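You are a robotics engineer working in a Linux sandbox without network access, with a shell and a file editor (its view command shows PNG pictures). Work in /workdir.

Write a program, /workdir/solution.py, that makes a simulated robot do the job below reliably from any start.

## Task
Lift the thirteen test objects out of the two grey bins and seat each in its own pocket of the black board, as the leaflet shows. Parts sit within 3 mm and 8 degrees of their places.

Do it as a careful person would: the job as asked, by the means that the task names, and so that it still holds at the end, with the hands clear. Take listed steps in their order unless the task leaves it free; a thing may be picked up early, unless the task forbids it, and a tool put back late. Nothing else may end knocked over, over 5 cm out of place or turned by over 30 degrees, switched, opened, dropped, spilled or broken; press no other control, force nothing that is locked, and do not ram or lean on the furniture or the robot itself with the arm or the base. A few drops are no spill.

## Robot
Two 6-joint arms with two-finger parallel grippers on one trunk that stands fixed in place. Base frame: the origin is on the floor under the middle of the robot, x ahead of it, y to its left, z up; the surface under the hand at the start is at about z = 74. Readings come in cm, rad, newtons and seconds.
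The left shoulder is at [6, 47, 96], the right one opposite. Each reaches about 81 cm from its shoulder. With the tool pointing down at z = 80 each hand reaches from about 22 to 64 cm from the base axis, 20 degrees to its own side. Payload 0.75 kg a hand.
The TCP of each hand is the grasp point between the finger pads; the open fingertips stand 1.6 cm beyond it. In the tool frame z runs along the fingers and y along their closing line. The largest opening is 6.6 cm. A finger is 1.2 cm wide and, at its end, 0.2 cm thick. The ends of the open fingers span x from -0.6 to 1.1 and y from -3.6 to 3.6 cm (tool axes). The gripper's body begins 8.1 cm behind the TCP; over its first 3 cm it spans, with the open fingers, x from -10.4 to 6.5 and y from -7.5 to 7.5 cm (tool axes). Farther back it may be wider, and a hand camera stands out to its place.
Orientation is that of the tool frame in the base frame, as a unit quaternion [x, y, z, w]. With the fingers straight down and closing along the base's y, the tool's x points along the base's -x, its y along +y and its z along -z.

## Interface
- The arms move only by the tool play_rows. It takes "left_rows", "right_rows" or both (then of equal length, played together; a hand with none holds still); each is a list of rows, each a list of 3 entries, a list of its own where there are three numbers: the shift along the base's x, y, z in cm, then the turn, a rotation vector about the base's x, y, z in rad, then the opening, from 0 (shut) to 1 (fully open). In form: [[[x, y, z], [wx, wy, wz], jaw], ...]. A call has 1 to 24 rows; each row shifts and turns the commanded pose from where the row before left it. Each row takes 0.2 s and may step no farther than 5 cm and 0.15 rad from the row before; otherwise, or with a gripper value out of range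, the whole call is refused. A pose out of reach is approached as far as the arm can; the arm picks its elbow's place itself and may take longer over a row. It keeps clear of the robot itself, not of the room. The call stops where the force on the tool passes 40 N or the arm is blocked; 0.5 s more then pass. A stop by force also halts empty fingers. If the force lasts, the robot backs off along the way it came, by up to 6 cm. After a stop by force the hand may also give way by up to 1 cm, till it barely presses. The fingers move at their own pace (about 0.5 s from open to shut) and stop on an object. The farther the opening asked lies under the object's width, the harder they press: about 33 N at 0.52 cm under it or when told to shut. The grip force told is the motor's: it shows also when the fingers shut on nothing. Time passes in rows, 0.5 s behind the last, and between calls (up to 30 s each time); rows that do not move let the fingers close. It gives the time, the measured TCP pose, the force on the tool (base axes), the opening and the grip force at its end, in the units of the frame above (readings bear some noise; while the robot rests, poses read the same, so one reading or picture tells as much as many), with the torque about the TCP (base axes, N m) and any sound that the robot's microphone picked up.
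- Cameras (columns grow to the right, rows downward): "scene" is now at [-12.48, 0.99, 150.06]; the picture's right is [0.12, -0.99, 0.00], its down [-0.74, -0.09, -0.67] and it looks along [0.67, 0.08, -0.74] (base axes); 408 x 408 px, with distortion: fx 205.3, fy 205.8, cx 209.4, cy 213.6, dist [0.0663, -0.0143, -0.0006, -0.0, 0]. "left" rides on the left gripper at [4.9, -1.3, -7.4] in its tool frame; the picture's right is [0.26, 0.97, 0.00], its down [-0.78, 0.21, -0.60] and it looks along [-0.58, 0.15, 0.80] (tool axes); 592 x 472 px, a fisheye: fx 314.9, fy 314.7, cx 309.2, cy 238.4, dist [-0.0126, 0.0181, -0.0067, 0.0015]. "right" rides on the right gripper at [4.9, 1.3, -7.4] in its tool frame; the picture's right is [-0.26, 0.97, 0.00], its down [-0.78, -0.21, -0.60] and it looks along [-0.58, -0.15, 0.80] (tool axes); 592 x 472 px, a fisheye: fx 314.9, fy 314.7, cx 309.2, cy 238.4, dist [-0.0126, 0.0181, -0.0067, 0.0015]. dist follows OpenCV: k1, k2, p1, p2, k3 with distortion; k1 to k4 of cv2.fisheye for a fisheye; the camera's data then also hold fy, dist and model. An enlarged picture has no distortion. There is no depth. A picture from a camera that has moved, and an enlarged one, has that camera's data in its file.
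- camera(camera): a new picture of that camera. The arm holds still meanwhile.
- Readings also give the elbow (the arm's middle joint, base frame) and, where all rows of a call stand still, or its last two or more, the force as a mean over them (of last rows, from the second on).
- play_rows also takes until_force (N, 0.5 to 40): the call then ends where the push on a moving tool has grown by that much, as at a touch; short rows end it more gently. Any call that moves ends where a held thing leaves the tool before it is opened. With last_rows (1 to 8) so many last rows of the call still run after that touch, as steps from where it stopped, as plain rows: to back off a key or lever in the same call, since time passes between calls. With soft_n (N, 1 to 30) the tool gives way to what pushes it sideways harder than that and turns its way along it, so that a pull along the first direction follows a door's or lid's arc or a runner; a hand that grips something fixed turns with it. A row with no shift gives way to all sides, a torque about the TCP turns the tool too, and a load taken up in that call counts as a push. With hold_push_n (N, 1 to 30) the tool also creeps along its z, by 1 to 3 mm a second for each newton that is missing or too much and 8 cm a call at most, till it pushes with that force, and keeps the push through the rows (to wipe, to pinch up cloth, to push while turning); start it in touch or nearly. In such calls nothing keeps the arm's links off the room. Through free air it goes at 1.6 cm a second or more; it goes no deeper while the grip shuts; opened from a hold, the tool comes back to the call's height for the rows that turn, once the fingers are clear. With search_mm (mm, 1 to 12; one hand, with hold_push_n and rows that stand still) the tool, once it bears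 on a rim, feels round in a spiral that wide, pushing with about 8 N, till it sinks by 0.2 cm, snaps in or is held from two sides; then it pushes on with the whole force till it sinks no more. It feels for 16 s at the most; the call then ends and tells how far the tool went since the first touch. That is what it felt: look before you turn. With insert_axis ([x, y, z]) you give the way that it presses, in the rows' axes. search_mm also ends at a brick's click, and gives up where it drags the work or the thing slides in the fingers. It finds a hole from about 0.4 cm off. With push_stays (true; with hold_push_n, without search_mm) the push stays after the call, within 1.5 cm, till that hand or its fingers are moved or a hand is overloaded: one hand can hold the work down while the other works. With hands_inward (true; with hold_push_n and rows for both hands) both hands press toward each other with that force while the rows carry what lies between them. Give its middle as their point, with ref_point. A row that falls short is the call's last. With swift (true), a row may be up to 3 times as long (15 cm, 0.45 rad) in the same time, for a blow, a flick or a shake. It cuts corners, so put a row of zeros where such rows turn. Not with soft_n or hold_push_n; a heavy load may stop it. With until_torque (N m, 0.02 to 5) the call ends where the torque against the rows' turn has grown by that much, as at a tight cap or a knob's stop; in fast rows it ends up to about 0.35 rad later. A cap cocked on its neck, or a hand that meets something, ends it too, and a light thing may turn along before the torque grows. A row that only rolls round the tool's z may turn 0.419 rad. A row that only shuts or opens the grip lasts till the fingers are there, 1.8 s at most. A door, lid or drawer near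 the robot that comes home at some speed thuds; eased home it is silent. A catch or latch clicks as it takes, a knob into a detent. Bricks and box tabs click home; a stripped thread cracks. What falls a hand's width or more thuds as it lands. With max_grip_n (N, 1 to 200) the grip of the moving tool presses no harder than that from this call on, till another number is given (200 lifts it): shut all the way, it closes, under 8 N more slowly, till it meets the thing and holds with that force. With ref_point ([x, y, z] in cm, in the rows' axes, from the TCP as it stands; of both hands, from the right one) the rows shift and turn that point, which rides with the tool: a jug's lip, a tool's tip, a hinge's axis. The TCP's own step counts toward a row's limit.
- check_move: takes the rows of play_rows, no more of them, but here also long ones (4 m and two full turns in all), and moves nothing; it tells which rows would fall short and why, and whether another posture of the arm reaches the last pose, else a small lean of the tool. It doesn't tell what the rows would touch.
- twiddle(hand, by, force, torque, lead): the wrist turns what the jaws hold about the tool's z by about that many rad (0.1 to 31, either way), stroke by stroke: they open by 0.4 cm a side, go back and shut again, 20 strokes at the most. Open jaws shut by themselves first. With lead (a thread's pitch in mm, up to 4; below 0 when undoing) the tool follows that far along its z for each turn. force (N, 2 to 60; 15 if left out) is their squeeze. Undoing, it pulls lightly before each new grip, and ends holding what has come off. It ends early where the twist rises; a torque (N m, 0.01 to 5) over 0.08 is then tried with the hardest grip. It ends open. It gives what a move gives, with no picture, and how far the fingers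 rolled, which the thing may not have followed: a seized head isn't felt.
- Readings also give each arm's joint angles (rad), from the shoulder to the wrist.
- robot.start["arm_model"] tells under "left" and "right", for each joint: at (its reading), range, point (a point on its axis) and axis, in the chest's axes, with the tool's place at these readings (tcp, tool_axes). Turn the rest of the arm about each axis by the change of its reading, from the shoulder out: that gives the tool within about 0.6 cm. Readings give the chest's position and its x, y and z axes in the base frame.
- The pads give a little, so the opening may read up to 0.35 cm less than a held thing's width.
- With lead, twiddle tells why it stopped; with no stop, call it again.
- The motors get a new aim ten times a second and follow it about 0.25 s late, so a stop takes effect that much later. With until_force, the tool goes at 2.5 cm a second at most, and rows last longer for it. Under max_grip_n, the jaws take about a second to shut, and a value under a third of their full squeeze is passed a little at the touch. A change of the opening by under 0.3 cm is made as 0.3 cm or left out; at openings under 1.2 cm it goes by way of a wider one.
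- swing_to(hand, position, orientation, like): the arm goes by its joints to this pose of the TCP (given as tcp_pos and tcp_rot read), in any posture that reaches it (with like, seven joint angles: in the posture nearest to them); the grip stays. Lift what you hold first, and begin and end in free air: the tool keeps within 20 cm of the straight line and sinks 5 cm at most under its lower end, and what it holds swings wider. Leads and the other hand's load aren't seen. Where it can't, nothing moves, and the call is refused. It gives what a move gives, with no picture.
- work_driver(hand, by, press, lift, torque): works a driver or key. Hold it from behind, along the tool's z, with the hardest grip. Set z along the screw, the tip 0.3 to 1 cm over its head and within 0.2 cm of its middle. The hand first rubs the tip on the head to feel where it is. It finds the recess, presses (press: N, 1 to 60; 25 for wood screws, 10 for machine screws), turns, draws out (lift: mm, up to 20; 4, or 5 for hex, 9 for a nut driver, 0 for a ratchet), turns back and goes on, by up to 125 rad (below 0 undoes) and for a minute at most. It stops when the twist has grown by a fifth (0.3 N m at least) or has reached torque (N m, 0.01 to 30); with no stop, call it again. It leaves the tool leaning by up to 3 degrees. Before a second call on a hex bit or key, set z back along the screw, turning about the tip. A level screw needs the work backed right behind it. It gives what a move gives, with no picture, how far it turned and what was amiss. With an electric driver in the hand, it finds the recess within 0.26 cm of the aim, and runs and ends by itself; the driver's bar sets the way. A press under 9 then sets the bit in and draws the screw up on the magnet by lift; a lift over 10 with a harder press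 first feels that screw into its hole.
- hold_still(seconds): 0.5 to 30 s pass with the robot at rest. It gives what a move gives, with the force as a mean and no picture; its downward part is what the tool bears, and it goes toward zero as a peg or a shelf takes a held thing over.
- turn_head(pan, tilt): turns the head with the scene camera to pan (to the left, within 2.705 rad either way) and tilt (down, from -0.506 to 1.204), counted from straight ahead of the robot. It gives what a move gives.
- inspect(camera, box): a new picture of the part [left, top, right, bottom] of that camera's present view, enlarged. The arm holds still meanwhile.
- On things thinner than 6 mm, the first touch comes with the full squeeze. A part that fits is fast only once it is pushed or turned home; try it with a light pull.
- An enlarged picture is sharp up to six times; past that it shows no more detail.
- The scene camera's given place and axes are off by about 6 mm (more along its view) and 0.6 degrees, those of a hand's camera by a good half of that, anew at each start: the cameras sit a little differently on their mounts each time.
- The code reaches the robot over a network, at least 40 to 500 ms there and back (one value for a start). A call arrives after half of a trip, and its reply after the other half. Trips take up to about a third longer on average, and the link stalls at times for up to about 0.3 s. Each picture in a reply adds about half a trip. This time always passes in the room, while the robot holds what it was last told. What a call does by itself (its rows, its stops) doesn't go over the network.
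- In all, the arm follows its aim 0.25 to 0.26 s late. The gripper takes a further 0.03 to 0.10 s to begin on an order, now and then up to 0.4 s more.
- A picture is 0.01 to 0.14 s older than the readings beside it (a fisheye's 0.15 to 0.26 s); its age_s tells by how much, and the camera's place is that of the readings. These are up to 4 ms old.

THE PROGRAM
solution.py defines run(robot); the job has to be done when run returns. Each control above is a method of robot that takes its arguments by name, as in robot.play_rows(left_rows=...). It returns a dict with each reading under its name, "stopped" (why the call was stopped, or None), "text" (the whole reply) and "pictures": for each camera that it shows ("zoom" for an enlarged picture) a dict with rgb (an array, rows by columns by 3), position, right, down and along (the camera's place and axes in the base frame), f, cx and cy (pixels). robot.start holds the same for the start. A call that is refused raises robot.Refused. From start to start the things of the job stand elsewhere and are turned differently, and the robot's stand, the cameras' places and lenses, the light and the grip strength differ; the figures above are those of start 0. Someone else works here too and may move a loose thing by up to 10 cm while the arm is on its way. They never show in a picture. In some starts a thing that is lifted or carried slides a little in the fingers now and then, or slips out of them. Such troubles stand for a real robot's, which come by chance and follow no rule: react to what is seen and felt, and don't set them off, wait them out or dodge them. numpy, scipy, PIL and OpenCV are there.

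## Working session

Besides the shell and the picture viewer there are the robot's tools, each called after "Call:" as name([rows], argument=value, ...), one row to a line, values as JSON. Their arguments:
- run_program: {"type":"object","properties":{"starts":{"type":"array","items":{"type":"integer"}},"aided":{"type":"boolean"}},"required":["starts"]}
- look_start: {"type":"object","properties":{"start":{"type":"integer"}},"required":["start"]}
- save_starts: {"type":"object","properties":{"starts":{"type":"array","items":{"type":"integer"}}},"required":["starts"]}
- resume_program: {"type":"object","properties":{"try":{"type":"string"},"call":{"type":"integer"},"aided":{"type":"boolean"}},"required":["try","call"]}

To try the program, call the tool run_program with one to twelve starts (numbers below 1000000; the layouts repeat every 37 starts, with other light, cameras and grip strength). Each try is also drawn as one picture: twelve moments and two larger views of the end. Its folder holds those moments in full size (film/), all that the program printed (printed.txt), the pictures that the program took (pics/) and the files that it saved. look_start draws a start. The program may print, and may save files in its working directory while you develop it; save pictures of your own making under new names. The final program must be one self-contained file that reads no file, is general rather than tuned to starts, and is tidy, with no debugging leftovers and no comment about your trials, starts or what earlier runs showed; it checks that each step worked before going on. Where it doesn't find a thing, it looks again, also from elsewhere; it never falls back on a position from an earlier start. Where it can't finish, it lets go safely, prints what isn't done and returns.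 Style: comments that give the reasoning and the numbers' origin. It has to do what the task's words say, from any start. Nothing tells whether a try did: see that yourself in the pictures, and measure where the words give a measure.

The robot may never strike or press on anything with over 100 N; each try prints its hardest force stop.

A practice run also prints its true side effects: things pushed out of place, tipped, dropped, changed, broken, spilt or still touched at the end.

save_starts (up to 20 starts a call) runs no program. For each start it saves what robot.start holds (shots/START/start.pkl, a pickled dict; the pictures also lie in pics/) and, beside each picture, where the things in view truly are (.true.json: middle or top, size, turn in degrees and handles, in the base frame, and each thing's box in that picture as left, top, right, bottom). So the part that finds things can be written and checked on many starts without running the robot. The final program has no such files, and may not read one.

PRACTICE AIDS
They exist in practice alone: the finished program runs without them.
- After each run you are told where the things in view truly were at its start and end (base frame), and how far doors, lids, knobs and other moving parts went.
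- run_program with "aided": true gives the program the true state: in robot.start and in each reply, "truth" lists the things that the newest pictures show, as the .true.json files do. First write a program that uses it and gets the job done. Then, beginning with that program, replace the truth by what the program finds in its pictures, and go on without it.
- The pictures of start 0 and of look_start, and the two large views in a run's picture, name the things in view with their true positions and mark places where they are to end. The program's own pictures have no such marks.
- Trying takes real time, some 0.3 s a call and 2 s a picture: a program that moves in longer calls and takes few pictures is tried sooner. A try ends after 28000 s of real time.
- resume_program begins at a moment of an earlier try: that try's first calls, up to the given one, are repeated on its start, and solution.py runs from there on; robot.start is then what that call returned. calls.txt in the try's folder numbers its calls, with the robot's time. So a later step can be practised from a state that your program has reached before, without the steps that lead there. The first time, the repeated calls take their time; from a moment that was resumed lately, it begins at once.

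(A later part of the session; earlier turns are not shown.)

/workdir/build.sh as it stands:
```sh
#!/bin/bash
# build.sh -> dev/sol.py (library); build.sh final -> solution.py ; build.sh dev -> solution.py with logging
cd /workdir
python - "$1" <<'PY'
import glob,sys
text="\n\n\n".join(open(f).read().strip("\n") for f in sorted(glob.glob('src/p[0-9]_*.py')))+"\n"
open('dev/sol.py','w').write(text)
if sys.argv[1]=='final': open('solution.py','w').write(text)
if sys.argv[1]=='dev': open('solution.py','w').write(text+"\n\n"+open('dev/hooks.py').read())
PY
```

```bash
cd /workdir && cat dev/hooks.py; cat dev/sm.py
```

```text
# ---- development hooks (not part of the final program) ----
import os, pickle, time, traceback
np.set_printoptions(linewidth=220, suppress=True, precision=2)
class _D:
    t = 0.0; n = 0; calls = 0; truth = {}; data = []; f = None; job = None; t0 = time.time(); rt = 0.0
def _log(*a):
    print(f"[{_D.calls:4d} {_D.t:6.1f}]", *a, file=_D.f, flush=True)
class _Robot:
    def __init__(s, r): s.r = r; s.start = r.start; s.Refused = r.Refused
    def __getattr__(s, name):
        def call(**kw):
            t0 = time.time(); rep = getattr(s.r, name)(**kw); _D.rt += time.time() - t0; _D.calls += 1
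            _D.t = rep.get("time", _D.t); _D.last = rep
            if rep.get("truth"): _D.truth = {t["name"]: t for t in rep["truth"]}
            if rep.get("stopped") or any("reach" in k or "sound" in k for k in rep): _log("  !!", name, rep.get("stopped"), {k: v for k, v in rep.items() if "reach" in k or "sound" in k})
            if name == "play_rows": _D.rows = rep
            if name in ("camera", "inspect"): _D.pic = list(rep["pictures"].values())[0]
            return rep
        return call
def _six(g): return np.r_[g[:3], g[3:] / DEG]
def _overlay(view, sets, scale=1.5):
    im = cv2.resize((255 * (view.rgb / 255.) ** 0.75).astype(np.uint8), None, fx=scale, fy=scale, interpolation=cv2.INTER_CUBIC)
    for cam, bodies, blockers in sets:
        m = Marks(view, cam, bodies, [l.at(cam) for l in blockers], 5)
        if len(m.uv) < 3: continue
        noise = np.hypot(0.4, 0.02 * m.gain); off, st = m.seek(4 * noise); good = (st > 0) & (np.abs(off) < 2 * noise)
        for (u, v), g in zip((m.uv + 0.5) * scale, good):
            u, v = int(u), int(v); im[max(v - 1, 0):v + 1, max(u - 1, 0):u + 1] = (0, 255, 0) if g else (255, 0, 0)
    return im
def _wrap(cls, name):
    def deco(fn):
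        orig = getattr(cls, name)
        setattr(cls, name, lambda self, *a, **k: fn(orig, self, *a, **k))
    return deco
def _state(job):
    return dict(board=job.board.T, bins=[b.T for b in job.bins], parts={s.name: (b.T, b.prior) for s, b in job.parts.items()}, seated=[s.name for s in job.seated])
@_wrap(Workplace, "picture")
def _(orig, self, arm):
    _D.view = orig(self, arm); return _D.view
@_wrap(Workplace, "look")
def _(orig, self, arm, *a, **k):
    _D.n += 1; before = arm.tool; cargo0 = arm.cargo; t0 = time.time(); r0 = _D.rt
    rec = dict(kind="look", n=_D.n, call=_D.calls, arm=arm.name, q=arm.q, mount=arm.mount, width=arm.gripper.width, before=before, cargo0=cargo0 and (cargo0.model.name, cargo0.T, cargo0.support), state=_state(self))
    try:
        return orig(self, arm, *a, **k)
    finally:
        view = _D.view; cam = arm.tool @ arm.mount; bl = self.fingers(arm); sets = []
        txt = ""
        if arm.cargo:
            sets.append((arm.mount, [arm.cargo], list(bl))); bl = bl + [l.at(inverse(arm.mount)) for l in arm.cargo.lumps]
            txt = f"cargo sup {arm.cargo.support:.2f} d {_six(gap(arm.cargo.T, cargo0.T))}"
            tr = _D.truth.get(arm.cargo.model.name)
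            if tr:
                s = arm.cargo.model; c = moved(arm.tool @ arm.cargo.T, np.r_[(s.outline.max(0) + s.outline.min(0)) / 2, 0][None])[0]
                txt += f" est-true {c - tr['centre']} tilt {tr['tilt']}"
        sets.append((cam, self.bodies(), bl))
        seen = " ".join(f"{b.model.name.split()[-1][:3] if b.model.name.startswith(('test','wood')) else b.model.name[:3]}{int(100 * b.support)}" for b in self.bodies() if b.shown > 0.15)
        _log(f"  look {_D.n} {arm.name[0]} jump {_six(gap(arm.tool, before))} {txt} | {seen} | {time.time() - t0 - (_D.rt - r0):.1f}s")
        rec.update(sup={b.model.name: (b.support, b.shown) for b in self.bodies()}, pic=_D.pic, after=arm.tool, cargo=arm.cargo and (arm.cargo.model.name, arm.cargo.T, arm.cargo.support), truth=_D.truth, given=view.given, cov=getattr(_D, "cov", None))
        rec["pic"] = dict(rec["pic"], rgb=cv2.imencode(".png", rec["pic"]["rgb"])[1]); _D.data.append(rec)
        cv2.imwrite(f"look{_D.n:03d}.jpg", _overlay(view, sets)[:, :, ::-1], [cv2.IMWRITE_JPEG_QUALITY, 85])
@_wrap(Arm, "learn")
def _(orig, self, camera):
    _D.cov = (camera.T, camera.covariance, camera.expected, camera.prior); return orig(self, camera)
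@_wrap(Arm, "follow")
def _(orig, self, path, pace, *a, **k):
    q0 = self.q; goal = np.atleast_2d(path)[-1]; off0 = self.offset; bias = self.lags.copy()
    try: return orig(self, path, pace, *a, **k)
    finally:
        e = gap(self.forward(self.q), self.forward(goal))
        _D.data.append(dict(kind="move", arm=self.name, q0=q0, goal=goal, q=self.q, offset=self.offset, off0=off0, bias=bias, tail=np.vstack([q0, path])[-3:], cargo=bool(self.cargo), touching=bool(a and a[0]), pace=pace))
        _log(f"  move {self.name[0]} by {gap(self.forward(goal), self.forward(q0))[:3]} err {_six(e)} dq {np.rint((self.q - goal) * 1000).astype(int)} F {_D.rows[self.name + '_force']} w {self.gripper.width}")
@_wrap(Arm, "set_jaw")
def _(orig, self, width):
    orig(self, width); _log(f"  jaw {self.name[0]} {width:.2f} -> {self.gripper.width} grip {_D.rows[self.name + '_grasp_force']}")
@_wrap(Workplace, "calibrate")
def _(orig, self, arm):
    m = arm.mount; r = orig(self, arm); _log("calibrate", arm.name, r, _six(gap(arm.mount, m)), "offset", np.rint(arm.offset * 1000))
    cv2.imwrite(f"cal_{arm.name}.jpg", _overlay(_D.view, [(arm.mount, [Body(arm.gripper, np.eye(4))], [])])[:, :, ::-1]); return r
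@_wrap(Workplace, "search")
def _(orig, self, view, camera, solids, *a, **k):
    if not solids: return orig(self, view, camera, solids, *a, **k)
    had = dict(self.parts); t0 = time.time(); _D.n += 1
    _D.data.append(dict(kind="search", n=_D.n, pic=dict(_D.pic, rgb=cv2.imencode(".png", _D.pic["rgb"])[1]), camera=camera, solids=[s.name for s in solids], args=a, white=view.white, state=_state(self), truth=_D.truth))
    r = orig(self, view, camera, solids, *a, **k)
    _log(f"search {_D.n} {time.time() - t0:.1f}s for", len(solids) > 1 and len(solids) or solids[0].name, a[2:], k.get("askew", ""), [(s.name[:8], b.T[:3, 3].round(1).tolist(), float(round(b.T[2, 2], 2))) for s, b in self.parts.items() if had.get(s) is not b][:1 if len(solids) > 1 else 9], len(self.parts))
    cv2.imwrite(f"look{_D.n:03d}.jpg", _overlay(view, [(camera, self.bodies(), [])])[:, :, ::-1]); return r
def _desc(arm, T):
    q, sp = arm.joints_for(T); return f"{arm.name} at {T[:3, 3]} lean {np.degrees(np.arcsin(-T[2, 0])):.0f} q {q} spare {sp:.1f}"
@_wrap(Plan, "first_grip")
def _(orig, self, place):
    r = orig(self, place); _log(f"PICK {self.grips.solid.name} cost {r[0]:.1f} w {self.grips.widths[r[2]]} {_desc(r[1], r[3])}"); return r
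@_wrap(Plan, "destination")
def _(orig, self, arm, *a, **k):
    r = orig(self, arm, *a, **k); _log(f" dest {r[1][:3, 3]} tilt {np.degrees(np.arccos(np.clip(r[1][2, 2], -1, 1))):.0f} cost {r[0]:.1f} {_desc(arm, r[2])}"); return r
@_wrap(Job, "miss")
def _(orig, self, arm, place):
    r = orig(self, arm, place); now = arm.tool @ arm.cargo.T
    _log(f"  miss {r[0]:.2f} up {r[1]:.2f} {_six(gap(now, arm.cargo.model.like(place, now)))}"); return r
@_wrap(Job, "sits")
def _(orig, self, view, camera, solid, *a):
    r = orig(self, view, camera, solid, *a); tr = _D.truth.get(solid.name); seat = self.seat(solid)
    if not a: _D.data.append(dict(kind="sits", solid=solid.name, pic=dict(_D.pic, rgb=cv2.imencode(".png", _D.pic["rgb"])[1]), camera=camera, state=_state(self)))
    _log(("SEATED" if r[1] else "NOT SEATED") if a else ("review ok" if r[1] else "review DOUBT"), solid.name, f"sup {r[0].support:.2f} off", _six(gap(solid.like(r[0].T, seat), seat)), tr and a and (tr["centre"], tr["yaw"], tr["tilt"]) or ""); return r
@_wrap(Job, "set_aside")
def _(orig, self, arm):
    _log("SET ASIDE", arm.cargo.model.name); return orig(self, arm)
@_wrap(Job, "attempt")
def _(orig, self, *a):
    r = orig(self, *a)
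    if r is not None and not isinstance(r, Trouble): _log("REFUSED", r)
    return r
_Tinit = Trouble.__init__
def _ti(self, *a): _Tinit(self, *a); _log("TROUBLE", *a)
Trouble.__init__ = _ti
_run = run
def run(robot):
    _D.f = open("log.txt", "w"); _D.data = []; _D.n = _D.calls = 0; _D.t0 = time.time(); _D.rt = 0.0
    if os.path.exists("/workdir/dev/tweak.py"): exec(open("/workdir/dev/tweak.py").read(), globals())
    try: _run(_Robot(robot))
    except Exception: _log(traceback.format_exc()); print(traceback.format_exc()[-200:])
    finally:
        _log(f"END real {time.time() - _D.t0:.0f}s in calls {_D.rt:.0f}s"); pickle.dump(_D.data, open("data.pkl", "wb"))
"""short summary of a run: python dev/sm.py RUN"""
import sys,re,pickle,glob,numpy as np
np.set_printoptions(linewidth=200,suppress=True,precision=2)
for a in sys.argv[1:]:
  for run in sorted(glob.glob(f'/workdir/runs/{a}*')):
    L=open(run+'/log.txt').read().splitlines(); print('==',run.split('/')[-1],L[-1][:70])
    out=[]; cur=None
    for l in L:
        t=l[14:]
        if re.match(r'(TROUBLE|REFUSED|SET ASIDE|NOT SEATED|review DOUBT|  !!|Traceback)',t) or (t.startswith('search') and not re.search(r'for \d',t)): out.append('\n  '+l[:170]+'\n')
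        if t.startswith('PICK'): cur=t.split()[1]+t.split()[2][:1]; downs=0
        if t.startswith('  miss'): misses=globals().setdefault('M',[]); M.append(t.split()[1])
        if t.startswith('SEATED'): out.append(f"{cur[:4]}({len(globals().get('M',[]))} s{t.split(' sup ')[1][1:4]}) "); M=[]
    print(''.join(out).replace('\n\n','\n'))
    if any('Traceback' in l for l in L): print('\n'.join(L[-9:-1]))
```

```bash
cd /workdir && ./build.sh dev && sed -n 165,389p src/p2_models.py | cut -c1-170
```

```text
            rim = (sees_a != sees_b) & (a[0] * b[1] - a[1] * b[0] > 0)
            rows.append(edge_samples(eye, points, swept(1, 0, angle + np.pi / 2), na + nb, self.key * rim[:, None],
                                     rim | (sees_a & sees_b & (i in self.creased))))
        # The sides' outlines lie where the surface's normal is square to the line of sight.
        points, along, i = along_lines(at_height(self.profile[:-1], 0), at_height(self.profile[1:], 0), step)
        r, z, nr, nz = points[:, 0], points[:, 1], slopes[i + 1, 0], slopes[i + 1, 1]
        cosine = (r - nz * (eye[2] - z) / np.maximum(nr, 1e-6)) / max(np.hypot(eye[0], eye[1]), 1e-6)
        for side in (1, -1):
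            angle = np.arctan2(eye[1], eye[0]) + side * np.arccos(np.clip(cosine, -1, 1))
            rows.append(edge_samples(eye, swept(r, z, angle), swept(along[:, 0], along[:, 1], angle),
                                     swept(nr, nz, angle), self.key, np.abs(cosine) < 1))
        return np.vstack(rows)


class Ball(Solid):
    axial = True

    def __init__(self, name, rgb, radius):
        self.radius = radius
        shell = np.vstack([at_height(ring(radius * np.cos(a), n=12), radius * np.sin(a))
                           for a in np.linspace(-88, 88, 9) * DEG])
        super().__init__(name, rgb, ring(radius), 2 * radius, [Convex(shell)], [],
                         [((0, 1, 0), (0, 0, 0), 2 * radius, 0)])
        self.turns = pose(np.array([about(2, spin * DEG) @ about(1, tip * DEG)
                                    for spin in range(0, 360, 10) for tip in range(-60, 61, 5)]))

    def like(self, T, other):
        return pose(other[:3, :3], T[:3, 3])

    def raw_edges(self, eye, step):
        share = self.radius / np.linalg.norm(eye)
        across = np.linalg.svd(eye[None])[2][1:]
        outward = ring(1, n=int(2 * np.pi * self.radius / step)) @ across
        points = eye * share ** 2 + outward * self.radius * np.sqrt(1 - share ** 2)
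        return edge_samples(eye, points, np.cross(unit(eye), outward), outward, self.key)


def block_pinches(height, *ways):
    """Pinches across an upright block at (angle, x, y, width, cost).

    The pads take it 2.3 cm above its foot, which keeps the fingertips off the board as it is
    seated, or at half height, which suits a block that has to be stood up again, or just under
    its top, which gains a little reach."""
    return [((np.cos(a * DEG), np.sin(a * DEG), 0), (x, y, z), w, cost + extra)
            for a, x, y, w, cost in ways for z, extra in ((2.3 - height / 2, 0), (0, 1), (height / 2 - 0.45, 5))]


def box(name, rgb, length, width, height):
    downs = [(1, 0, 0), (0, 1, 0)] if length != width else []
    pinches = block_pinches(height, (0, 0, 0, length, 0.3 * (length > width)), (90, 0, 0, width, 0))
    return Prism(name, rgb, rectangle(length, width), height, downs, pinches + [(UP, (0, 0, 0), height, 0)])


def make_solids():
    arm = np.array([[2.2, -0.8], [2.2, 0.8], [0.8, 0.8]])
    cross = np.vstack([arm @ turn(UP * k * np.pi / 2)[:2, :2].T for k in range(4)])
    tee = np.array([[2.2, -0.8], [2.2, 0.8], [-2.2, 0.8], [-2.2, -0.8],
                    [-0.8, -0.8], [-0.8, -2.4], [0.8, -2.4], [0.8, -0.8]])
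    triangle = ring(2.6, n=3) @ turn(UP * np.pi / 2)[:2, :2].T
    half_round = ring(2.3, n=17, span=np.pi) - [0, 1.0]
    return [
        Prism("oval block", (68, 150, 147), ring(2.4, 1.4), 3.0, [(0, 1, 0)],
              block_pinches(3.0, (90, 0, 0, 2.8, 0), (0, 0, 0, 4.8, 1), (70, 0, 0, 3.1, 2.5), (20, 0, 0, 4.6, 3),
                            (55, 0, 0, 3.5, 4)) + [(UP, (0, 0, 0), 3.0, 0)]),
        Prism("triangle block", (78, 145, 95), triangle, 3.2, [(0, -1, 0)],
              block_pinches(3.2, (90, 0, 0.65, 3.9, 0)) + [(UP, (0, 0, 0), 3.2, 0), ((1, 0, 0), (0, -0.2, 0), 4.0, 25)]),
        Turned("small skittle", (190, 187, 180),
               [(1.25, 0), (1.35, 0.1), (1.35, 3.0), (1.15, 3.7), (0.62, 4.45), (0.62, 4.8),
                (0.9, 5.3), (0.88, 5.85), (0.55, 6.4)], [4, 5], [4, 5, 8],
               [((0, 1, 0), (0, 0, -0.8), 2.7, 0), ((0, 1, 0), (0, 0, 2.3), 1.8, 5)]),
        Prism("cross block", (195, 163, 60), cross, 3.2, [(1, 0, 0), (1, 1, 0)],
              block_pinches(3.2, (0, 0, 0, 4.4, 0), (45, 0.7, -0.7, 4.24, 4)) + [(UP, (0, 0, 0), 3.2, 0)],
              [rectangle(4.4, 1.6), rectangle(1.6, 4.4)]),
        box("test bar", (130, 90, 68), 4.8, 2.1, 3.0),
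        Ball("wooden ball", (205, 117, 95), 2.1),
        Prism("t-shaped block", (114, 82, 140), tee, 3.2, [(0, 1, 0), (0, -1, 0), (1, 0, 0), (1.6, -1.4, 0)],
              block_pinches(3.2, (0, 0, 0, 4.4, 0), (90, 0, -0.8, 3.2, 0)) + [(UP, (0, -0.3, 0), 3.2, 0)],
              [rectangle(4.4, 1.6), rectangle(1.6, 3.2, -0.8)]),
        Turned("wooden spool", (180, 146, 107),
               [(1.58, 0), (1.7, 0.12), (1.7, 1.4), (1.0, 1.7), (1.0, 2.7), (1.7, 3.0), (1.7, 4.28), (1.58, 4.4)],
               [3, 4], [1, 2, 5, 6], [((0, 1, 0), (0, 0, 1.5), 3.4, 0), (UP, (0, 0, 0), 4.4, 0)]),
        box("test cube", (175, 69, 63), 3.2, 3.2, 3.2),
        box("rubber slab", (103, 104, 112), 5.0, 1.4, 2.8),
        Prism("hexagon block", (69, 100, 160), ring(2.0, n=6), 3.4, [(0, 1, 0)],
              block_pinches(3.4, (90, 0, 0, 3.46, 0), (0, 0, 0, 4.0, 2)) + [(UP, (0, 0, 0), 3.4, 0)]),
        Prism("half-round block", (200, 135, 148), half_round, 3.2, [(0, -1, 0), (0, 1, 0)],
              block_pinches(3.2, (90, 0, 0.15, 2.3, 0), (0, 0, -0.4, 4.5, 3)) + [(UP, (0, 0, 0), 3.2, 0)]),
        Turned("steel cylinder", (118, 122, 125), [(0.88, 0), (1.0, 0.12), (1.0, 4.68), (0.88, 4.8)], [], [1, 2],
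               [((0, 1, 0), (0, 0, 1.0), 2.0, 0), ((0, 1, 0), (0, 0, 0), 2.0, 0.5)]),
    ]


SOLIDS = make_solids()  # in the leaflet's order: far row, middle row, near row, each from the right


class Board(Model):
    """The black board, in a frame in the middle of its top: x to the robot's right, y away from it."""

    name = "board"
    TOP_Z, DEPTH, PLAY, CHAMFER, PITCH = 75.8, 1.17, 0.075, 0.15, 7.0
    RGB = (58, 60, 64)

    def __init__(self):
        self.outline = rectangle(35, 21)
        self.lumps = [Convex(np.vstack([at_height(self.outline, z) for z in (0, TABLE_Z - self.TOP_Z)]))]
        # What hides the foot of a part in its pocket.
        self.rim = Convex(np.vstack([at_height(self.outline, z) for z in (-0.25, -2)]))
        places = [(x * self.PITCH, y * self.PITCH) for y, count in ((1, 4), (0, 5), (-1, 4))
                  for x in (count - 1) / 2 - np.arange(count)]
        self.places = dict(zip(SOLIDS, np.array(places)))
        # The ball's pocket is narrower than the ball, which only dips into it.
        self.pockets = {s: grown(s.outline, -0.1 if isinstance(s, Ball) else self.PLAY) + place
                        for s, place in self.places.items()}
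        self.filled = set()

    def seat(self, solid):
        return pose(t=(*self.places[solid], solid.height / 2 - self.DEPTH))

    def edges(self, eye, step):
        points, directions, side = along_loop(self.outline, 0, 2 * step)
        outward = at_height(side_normals(self.outline)[side], 0)
        points[((eye - points) * outward).sum(1) > 0, 2] = TABLE_Z - self.TOP_Z  # a near side shows its foot
        rows = [edge_samples(eye, points, directions, outward, DARKER)]
        for solid, wall in self.pockets.items():
            if solid in self.filled:
                continue
            floor_key = solid.key if solid.coloured else LIGHTER
            mouth, normals = grown(wall, self.CHAMFER), at_height(side_normals(wall), 0)

            def seen_through(outline, z, p):
                return inside(outline, p + (eye - p) * ((z - p[:, 2]) / (eye[2] - p[:, 2]))[:, None])

            for outline, z in ((mouth, 0), (wall, -self.CHAMFER), (wall, -self.DEPTH)):
                points, directions, side = along_loop(outline, z, step)
                lean = ((eye - points) * normals[side]).sum(1) / (eye[2] - z)
                # Over the near rim the coloured floor shows, or else the dark far wall.
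                over_floor = seen_through(wall, -self.DEPTH, points)
                keys = np.where(((lean > 0) & over_floor | (z == -self.DEPTH))[:, None], floor_key, DARKER)
                if z == 0:  # seen flatter than 45 degrees, the chamfer hides itself
                    keep = lean > 1
                elif z == -self.CHAMFER:
                    keep = seen_through(mouth, 0, points) & (np.abs(lean) > 0.1)
                else:
                    keep = seen_through(mouth, 0, points) & seen_through(wall, -self.CHAMFER, points) & (lean < -0.1)
                rows.append(edge_samples(eye, points, directions, normals[side], keys, keep))
        return np.vstack(rows)


class Bin(Model):
    """A grey bin with sloping walls, in a frame in the middle of its floor, with the board's axes."""

    name = "bin"
    FLOOR_Z, DEPTH, WALL, OFFSET = 74.4, 4.02, 0.28, 33.5

    def __init__(self):
        self.floor, self.rim = rectangle(23.86, 24.84), rectangle(27.96, 28.9)
        loops = [at_height(self.floor, 0), at_height(grown(self.floor, 0.1), TABLE_Z - self.FLOOR_Z),
                 at_height(self.rim, self.DEPTH), at_height(grown(self.rim, -self.WALL), self.DEPTH)]
        self.lumps = [Convex(np.vstack([loop[[i - 1, i]] for loop in loops])) for i in range(4)]

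    def edges(self, eye, step):
        # The rim stands out by its colour, which is cooler than the table's and than that of its outer walls.
        points, directions, side = along_loop(self.rim, self.DEPTH, 1.5 * step)
        outward = at_height(side_normals(self.rim)[side], 0)
        return edge_samples(eye, points, directions, outward, unit(np.array([-0.5, -0.3, 0.8])))


class Gripper(Model):
    """The hand in the tool frame. A finger is a wedge whose tip is 1 cm wide and 0.17 cm thick."""

    name = "fingers"
    FULL, TIP_Z = 6.6, 1.72
    PAD = np.array([0.3, 0, 1.0])  # the point between the pads that is put on a pinch
    # Cuts across a finger: z, the span in x, and the span outward from the pad.
    CUTS = np.array([(TIP_Z, -0.17, 0.83, 0.0, 0.17), (-3.6, -2.0, 1.9, 0.49, 2.5), (-4.6, -2.7, 2.65, 0.58, 2.75),
                     (-5.4, -2.7, 2.65, 0.65, 2.75), (-6.0, -2.0, 2.0, 0.7, 2.75), (-7.6, -2.0, 2.0, 0.7, 2.75)])

    def __init__(self, side):
        self.width = self.FULL
        self.finger = self.corners(self.CUTS)
        self.pieces = [(sign, Convex(self.finger[a:b].reshape(-1, 3) * [1, sign, 1]))
                       for sign in (1, -1) for a, b in ((0, 2), (1, 6))]
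        # The rail, the hand camera, the bracket on the other side, and the motor up to the wrist.
        y0, y1 = -1.3 * side - 1.3, -1.3 * side + 1.3
        self.body = np.vstack([self.skin(self.corners(cuts), 1.2) for cuts in (
            [(-7.3, -2.6, 2.6, -7.5, 7.5), (-10, -2.6, 2.6, -7.5, 7.5)],
            [(-6.0, 3.9, 4.6, y0, y1), (-7.3, 3.2, 6.5, y0, y1), (-10, 3.2, 6.5, y0, y1)],
            [(-8.6, -11.2, -3, -2.5, 2.5), (-13.5, -11.2, -3, -2.5, 2.5)])]
            + [self.skin(self.corners([(-13, -3.5, 3.5, -3.5, 3.5), (-23, -3.5, 3.5, -3.5, 3.5)]), 5)])
        self.finger_skin = np.vstack([self.skin(self.finger[:2], 0.5), self.skin(self.finger[1:], 1.0)])

    @staticmethod
    def corners(cuts):
        return np.array([[(x0, y0, z), (x1, y0, z), (x1, y1, z), (x0, y1, z)] for z, x0, x1, y0, y1 in cuts])

    @staticmethod
    def skin(cuts, step):
        """Points about `step` apart round a stack of four-cornered cuts."""
        points = []
        for a, b in zip(cuts[:-1], cuts[1:]):
            for share in np.linspace(0, 1, int(abs(b[0, 2] - a[0, 2]) / step) + 2):
                loop = a + (b - a) * share
                points += [loop, along_lines(loop, np.roll(loop, -1, 0), 1.6 * step)[0]]
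        return np.vstack(points)

    def points(self, width):
        """Points round the hand, for one opening or a stack of them."""
        finger = self.finger_skin + np.multiply.outer(width, [[0, 0.5, 0]])
        body = np.broadcast_to(self.body, np.shape(width) + self.body.shape)
        return np.concatenate([finger, finger * [1, -1, 1], body], -2)

    @property
    def lumps(self):
        return [piece.at(pose(t=(0, sign * self.width / 2, 0))) for sign, piece in self.pieces]

    def edges(self, eye, step):
        """The three lines that outline each open finger's end in the hand camera."""
        tip, root = self.finger[0], self.finger[1]
        points, directions, line = along_lines(np.array([tip[2], tip[1], tip[0]]),
                                               np.array([tip[2] + 0.65 * (root[2] - tip[2]), tip[0], root[0]]), step)
        outward = np.array([(1, 1, 0), (0, -1, 1), (-1, -1, 0)])[line]
        return np.vstack([edge_samples(eye, (points + [0, self.width / 2, 0]) * mirror, directions * mirror,
                                       outward * mirror, DARKER) for mirror in ([1, 1, 1], [1, -1, 1])])
```

Call:
run_program(starts=[38,39,40,41], aided=false)

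```text
start 38: the program ran to its end; ended at 1934 s after 848 calls; force stops 0; side effects: none; picture: runs/017_start38/film.png
truly, at the start (base frame, cm): cross block middle [62.0, -31.9, 76.0], turned -63.0 degrees; small skittle middle [53.3, 28.4, 77.6], turned 1.0 degrees; triangle block middle [49.9, -28.9, 76.0], turned -117.0 degrees; oval block middle [46.3, 33.0, 75.9], turned -34.0 degrees; test cube middle [60.4, -22.3, 76.0], turned -25.0 degrees; wooden spool middle [51.7, -37.3, 76.6], turned 78.0 degrees; t-shaped block middle [52.9, 34.5, 76.0], turned -90.0 degrees; wooden ball middle [65.9, 45.5, 76.5], turned -158.0 degrees; test bar middle [49.7, -22.5, 75.9], turned -19.0 degrees; steel cylinder middle [57.9, 37.9, 76.8], turned 66.0 degrees; half-round block middle [57.0, 44.2, 76.0], turned -69.0 degrees; hexagon block middle [48.7, 44.7, 76.1], turned 31.0 degrees; rubber slab middle [55.3, -27.6, 75.8], turned -88.0 degrees; toothed slider middle [46.8, -91.9, 75.7], turned 80.0 degrees; guide channel middle [34.5, -97.0, 74.8], turned -86.0 degrees
truly, at the end (base frame, cm): cross block middle [62.1, 15.5, 76.2], turned 0.0 degrees; small skittle middle [62.0, 8.5, 77.8], turned 48.0 degrees; triangle block middle [62.6, 1.6, 76.2], turned -90.0 degrees; oval block middle [62.0, -5.4, 76.1], turned -91.0 degrees; test cube middle [54.9, 19.0, 76.2], turned 0.0 degrees; wooden spool middle [54.9, 12.0, 76.8], turned 146.0 degrees; t-shaped block middle [54.2, 5.0, 76.2], turned -91.0 degrees; wooden ball middle [55.2, -1.9, 76.7], turned -38.0 degrees; test bar middle [54.9, -8.9, 76.1], turned 90.0 degrees; steel cylinder middle [48.0, 15.5, 77.0], turned 65.0 degrees; half-round block middle [48.1, 8.4,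 76.2], turned -90.0 degrees; hexagon block middle [47.9, 1.5, 76.3], turned 89.0 degrees; rubber slab middle [48.0, -5.4, 76.0], turned -90.0 degrees
All thirteen parts are seated.

start 39: the program ran to its end; ended at 1126 s after 464 calls; force stops 0; side effects: none; picture: runs/017_start39/film.png
truly, at the start (base frame, cm): cross block middle [60.4, -37.4, 76.0], turned 39.0 degrees; small skittle middle [52.3, 22.9, 77.6], turned 101.0 degrees; triangle block middle [47.3, -33.9, 76.0], turned -130.0 degrees; oval block middle [57.4, 38.3, 75.9], turned 84.0 degrees; test cube middle [62.1, -25.5, 76.0], turned -164.0 degrees; wooden spool middle [46.4, -43.0, 76.6], turned 134.0 degrees; t-shaped block middle [47.1, 41.1, 76.0], turned 71.0 degrees; wooden ball middle [50.8, 33.7, 76.5], turned 150.0 degrees; test bar middle [55.4, -29.6, 75.9], turned 85.0 degrees; steel cylinder middle [45.1, 34.5, 76.8], turned -78.0 degrees; half-round block middle [45.7, 26.3, 76.0], turned -110.0 degrees; hexagon block middle [61.2, 27.7, 76.1], turned -17.0 degrees; rubber slab middle [53.5, -40.7, 75.8], turned 55.0 degrees
truly, at the end (base frame, cm): cross block middle [61.9, 10.4, 76.2], turned 90.0 degrees; small skittle middle [61.9, 3.5, 77.8], turned 152.0 degrees; triangle block middle [61.6, -3.0, 76.2], turned 30.0 degrees; oval block middle [62.0, -10.5, 76.1], turned 89.0 degrees; test cube middle [55.0, 14.1, 76.2], turned 0.0 degrees; wooden spool middle [54.9, 7.0, 76.8], turned 165.0 degrees; t-shaped block middle [54.3, -0.1, 76.2], turned -90.0 degrees; wooden ball middle [55.0, -7.1, 76.7], turned 128.0 degrees; test bar middle [55.0, -14.0, 76.1], turned 91.0 degrees; steel cylinder middle [47.9, 10.5, 77.0], turned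 -28.0 degrees; half-round block middle [48.1, 3.5, 76.2], turned -90.0 degrees; hexagon block middle [48.1, -3.5, 76.3], turned 29.0 degrees; rubber slab middle [48.0, -10.5, 76.0], turned 90.0 degrees
All thirteen parts are seated.

start 40: the program ran to its end; ended at 1256 s after 518 calls; force stops 0; side effects: none; picture: runs/017_start40/film.png
truly, at the start (base frame, cm): cross block middle [49.4, -16.3, 76.0], turned 73.0 degrees; small skittle middle [62.6, 41.4, 77.6], turned 174.0 degrees; triangle block middle [51.9, -24.9, 76.0], turned -80.0 degrees; oval block middle [56.7, 45.3, 75.9], turned -112.0 degrees; test cube middle [59.8, -23.6, 76.0], turned -179.0 degrees; wooden spool middle [49.4, -31.0, 76.6], turned -81.0 degrees; t-shaped block middle [56.7, 38.2, 76.0], turned 125.0 degrees; wooden ball middle [50.1, 37.0, 76.5], turned 176.0 degrees; test bar middle [57.8, -15.6, 75.9], turned 43.0 degrees; steel cylinder middle [44.2, 36.4, 76.8], turned 115.0 degrees; half-round block middle [64.2, 34.6, 76.0], turned -20.0 degrees; hexagon block middle [50.6, 51.4, 76.1], turned 83.0 degrees; rubber slab middle [55.4, -32.3, 75.8], turned -158.0 degrees; leaflet middle [80.1, 15.6, 87.3], turned -92.0 degrees
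truly, at the end (base frame, cm): cross block middle [62.1, 20.5, 76.2], turned 90.0 degrees; small skittle middle [61.9, 13.6, 77.8], turned 125.0 degrees; triangle block middle [62.6, 6.6, 76.2], turned -90.0 degrees; oval block middle [62.1, -0.5, 76.1], turned 90.0 degrees; test cube middle [55.0, 24.0, 76.2], turned 1.0 degrees; wooden spool middle [55.0, 17.1, 76.8], turned 39.0 degrees; t-shaped block middle [54.1, 10.1, 76.2], turned -90.0 degrees; wooden ball middle [54.9, 3.0, 76.7], turned 93.0 degrees; test bar middle [55.0, -4.0, 76.1], turned 90.0 degrees; steel cylinder middle [47.9, 20.5, 77.0], turned 116.0 degrees; half-round block middle [48.1, 13.5, 76.2], turned -90.0 degrees; hexagon block middle [48.0, 6.6, 76.3], turned -30.0 degrees; rubber slab middle [48.0, -0.6, 76.0], turned -90.0 degrees
All thirteen parts are seated.

start 41: the program ran to its end; ended at 1034 s after 488 calls; force stops 0; side effects: none; picture: runs/017_start41/film.png
truly, at the start (base frame, cm): cross block middle [51.3, -19.9, 76.0], turned 162.0 degrees; small skittle middle [62.6, 45.6, 77.6], turned -19.0 degrees; triangle block middle [47.3, -28.5, 76.0], turned -128.0 degrees; oval block middle [50.6, 34.8, 75.9], turned 86.0 degrees; test cube middle [60.3, -19.6, 76.0], turned -59.0 degrees; wooden spool middle [62.4, -30.7, 76.6], turned -88.0 degrees; t-shaped block middle [63.8, 29.6, 76.0], turned 114.0 degrees; wooden ball middle [57.0, 29.4, 76.5], turned -131.0 degrees; test bar middle [54.6, -30.2, 75.9], turned -176.0 degrees; steel cylinder middle [48.6, 27.6, 76.8], turned 80.0 degrees; half-round block middle [62.8, 40.7, 76.0], turned -169.0 degrees; hexagon block middle [54.5, 42.4, 76.1], turned -32.0 degrees; rubber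 slab middle [63.1, -24.9, 75.8], turned -1.0 degrees
truly, at the end (base frame, cm): cross block middle [62.0, 15.6, 76.2], turned -90.0 degrees; small skittle middle [62.0, 8.5, 77.8], turned 0.0 degrees; triangle block middle [62.6, 1.4, 76.2], turned -91.0 degrees; oval block middle [62.0, -5.5, 76.1], turned 91.0 degrees; test cube middle [54.9, 19.0, 76.2], turned 0.0 degrees; wooden spool middle [55.0, 12.0, 76.8], turned -28.0 degrees; t-shaped block middle [54.2, 5.1, 76.2], turned -90.0 degrees; wooden ball middle [55.1, -2.2, 76.7], turned 118.0 degrees; test bar middle [55.0, -9.0, 76.1], turned -89.0 degrees; steel cylinder middle [48.0, 15.5, 77.0], turned 110.0 degrees; half-round block middle [48.1, 8.6, 76.2], turned -90.0 degrees; hexagon block middle [48.1, 1.5, 76.3], turned -90.0 degrees; rubber slab middle [48.0, -5.5, 76.0], turned 90.0 degrees
All thirteen parts are seated.
```

```bash
cd /workdir && python dev/sm.py 017
```

```text
== 017_start38 [ 848 1933.8] END real 1405s in calls 1151s

  [   8    5.4] search 3 0.5s for small skittle ()  [('small sk', [53.2, 28.1, 77.6], 1.0)] 13
oval(8 s.99) tria(2 s.92) smal(3 s.00) cros(4 s.98) test(2 s.86) wood(3 s.00) t-sh(3 s.98) wood(3 s.00) test(2 s.00) rubb(3 s.95) hexa(2 s.95) 
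  [ 471 1092.8] search 171 3.2s for half-round block ()  [('half-rou', [36.2, -0.9, 75.6], 1.0)] 13
  [ 507 1175.5] search 187 2.2s for half-round block ()  [] 13
  [ 507 1175.5] TROUBLE the half-round block isn't where it was
  [ 509 1183.1] search 189 1.6s for half-round block () False [('half-rou', [36.1, -0.8, 75.6], 1.0)] 13
  [ 627 1440.1] search 238 1.3s for half-round block ()  [] 13
  [ 627 1440.1] TROUBLE the half-round block isn't where it was
  [ 629 1446.8] search 240 1.1s for half-round block () False [('half-rou', [36.0, -0.7, 75.6], 1.0)] 13
stee(40 s.00) 
  [ 697 1593.2] search 269 1.2s for half-round block ()  [] 13
  [ 697 1593.2] TROUBLE the half-round block isn't where it was
  [ 699 1599.6] search 271 0.9s for half-round block () False [('half-rou', [36.3, -0.7, 75.6], 1.0)] 13
  [ 791 1806.4] search 307 1.3s for half-round block ()  [] 13
  [ 791 1806.4] TROUBLE the half-round block isn't where it was
  [ 793 1812.9] search 309 1.3s for half-round block () False [('half-rou', [36.0, -1.0, 75.6], 1.0)] 13
half(12 s.76) 
== 017_start39 [ 464 1126.0] END real 783s in calls 587s

  [   8    6.0] search 3 0.5s for steel cylinder ()  [('steel cy', [45.0, 34.1, 76.8], 1.0)] 13
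oval(3 s.97) tria(2 s.92) smal(3 s.00) cros(4 s.96) test(2 s.99) wood(2 s.94) 
  [ 244  571.5] search 87 6.0s for t-shaped block ()  [] 13
  [ 246  581.1] search 89 8.7s for t-shaped block ()  [] 13
t-sh(4 s.71) wood(2 s.00) test(3 s.97) 
  [ 364  872.8] search 130 19.2s for rubber slab ()  [] 13
  [ 366  894.9] search 132 22.1s for rubber slab ()  [('rubber s', [53.7, -41.0, 75.8], 1.0)] 13
rubb(2 s.00) hexa(2 s.92) half(3 s.86) 
  [ 438 1066.7] search 160 8.1s for steel cylinder ()  [] 13
stee(4 s.00) 
== 017_start40 [ 518 1255.1] END real 880s in calls 671s
oval(3 s.95) tria(3 s.98) smal(4 s.00) cros(3 s.90) test(5 s.88) wood(2 s.97) 
  [ 245  574.7] search 88 4.8s for t-shaped block ()  [] 13
t-sh(4 s.90) 
  [ 274  647.0] search 100 2.0s for wooden spool ()  [('wooden s', [49.0, -30.6, 76.6], 1.0)] 13
wood(2 s.00) test(4 s.00) rubb(5 s.90) hexa(7 s.90) half(7 s.88) 
  [ 479 1103.3]   !! play_rows stopped in row 10 (left hand): the held thing left the tool; the commanded pose is now the measured one {}
  [ 479 1103.3] TROUBLE the left arm was stopped: stopped in row 10 (left hand): the held thing left the tool; the commanded pose is now the measured one
  [ 483 1111.2] search 178 5.4s for steel cylinder () False [('steel cy', [52.3, 27.3, 76.8], -0.0)] 13
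  [ 486 1144.9] search 180 7.3s for steel cylinder ()  [] 13
  [ 486 1144.9] TROUBLE the steel cylinder isn't where it was
  [ 489 1161.4] search 182 6.3s for steel cylinder () False [] 12
  [ 489 1161.4] search 183 17.6s for steel cylinder () True [('steel cy', [43.9, 35.7, 76.6], 0.99)] 13
  [ 491 1191.8] search 185 7.0s for steel cylinder ()  [('steel cy', [43.3, 36.8, 76.8], 1.0)] 13
stee(3 s.00) 
== 017_start41 [ 488 1033.9] END real 725s in calls 566s
oval(2 s.96) tria(3 s.95) smal(4 s.00) cros(2 s.93) test(2 s.99) wood(2 s.91) t-sh(3 s.95) wood(4 s.00) test(2 s.00) 
  [ 384  817.1] search 133 23.7s for rubber slab ()  [('rubber s', [63.2, -25.0, 75.8], 1.0)] 13
rubb(2 s.00) hexa(4 s.93) half(4 s.98) stee(3 s.00) 
```

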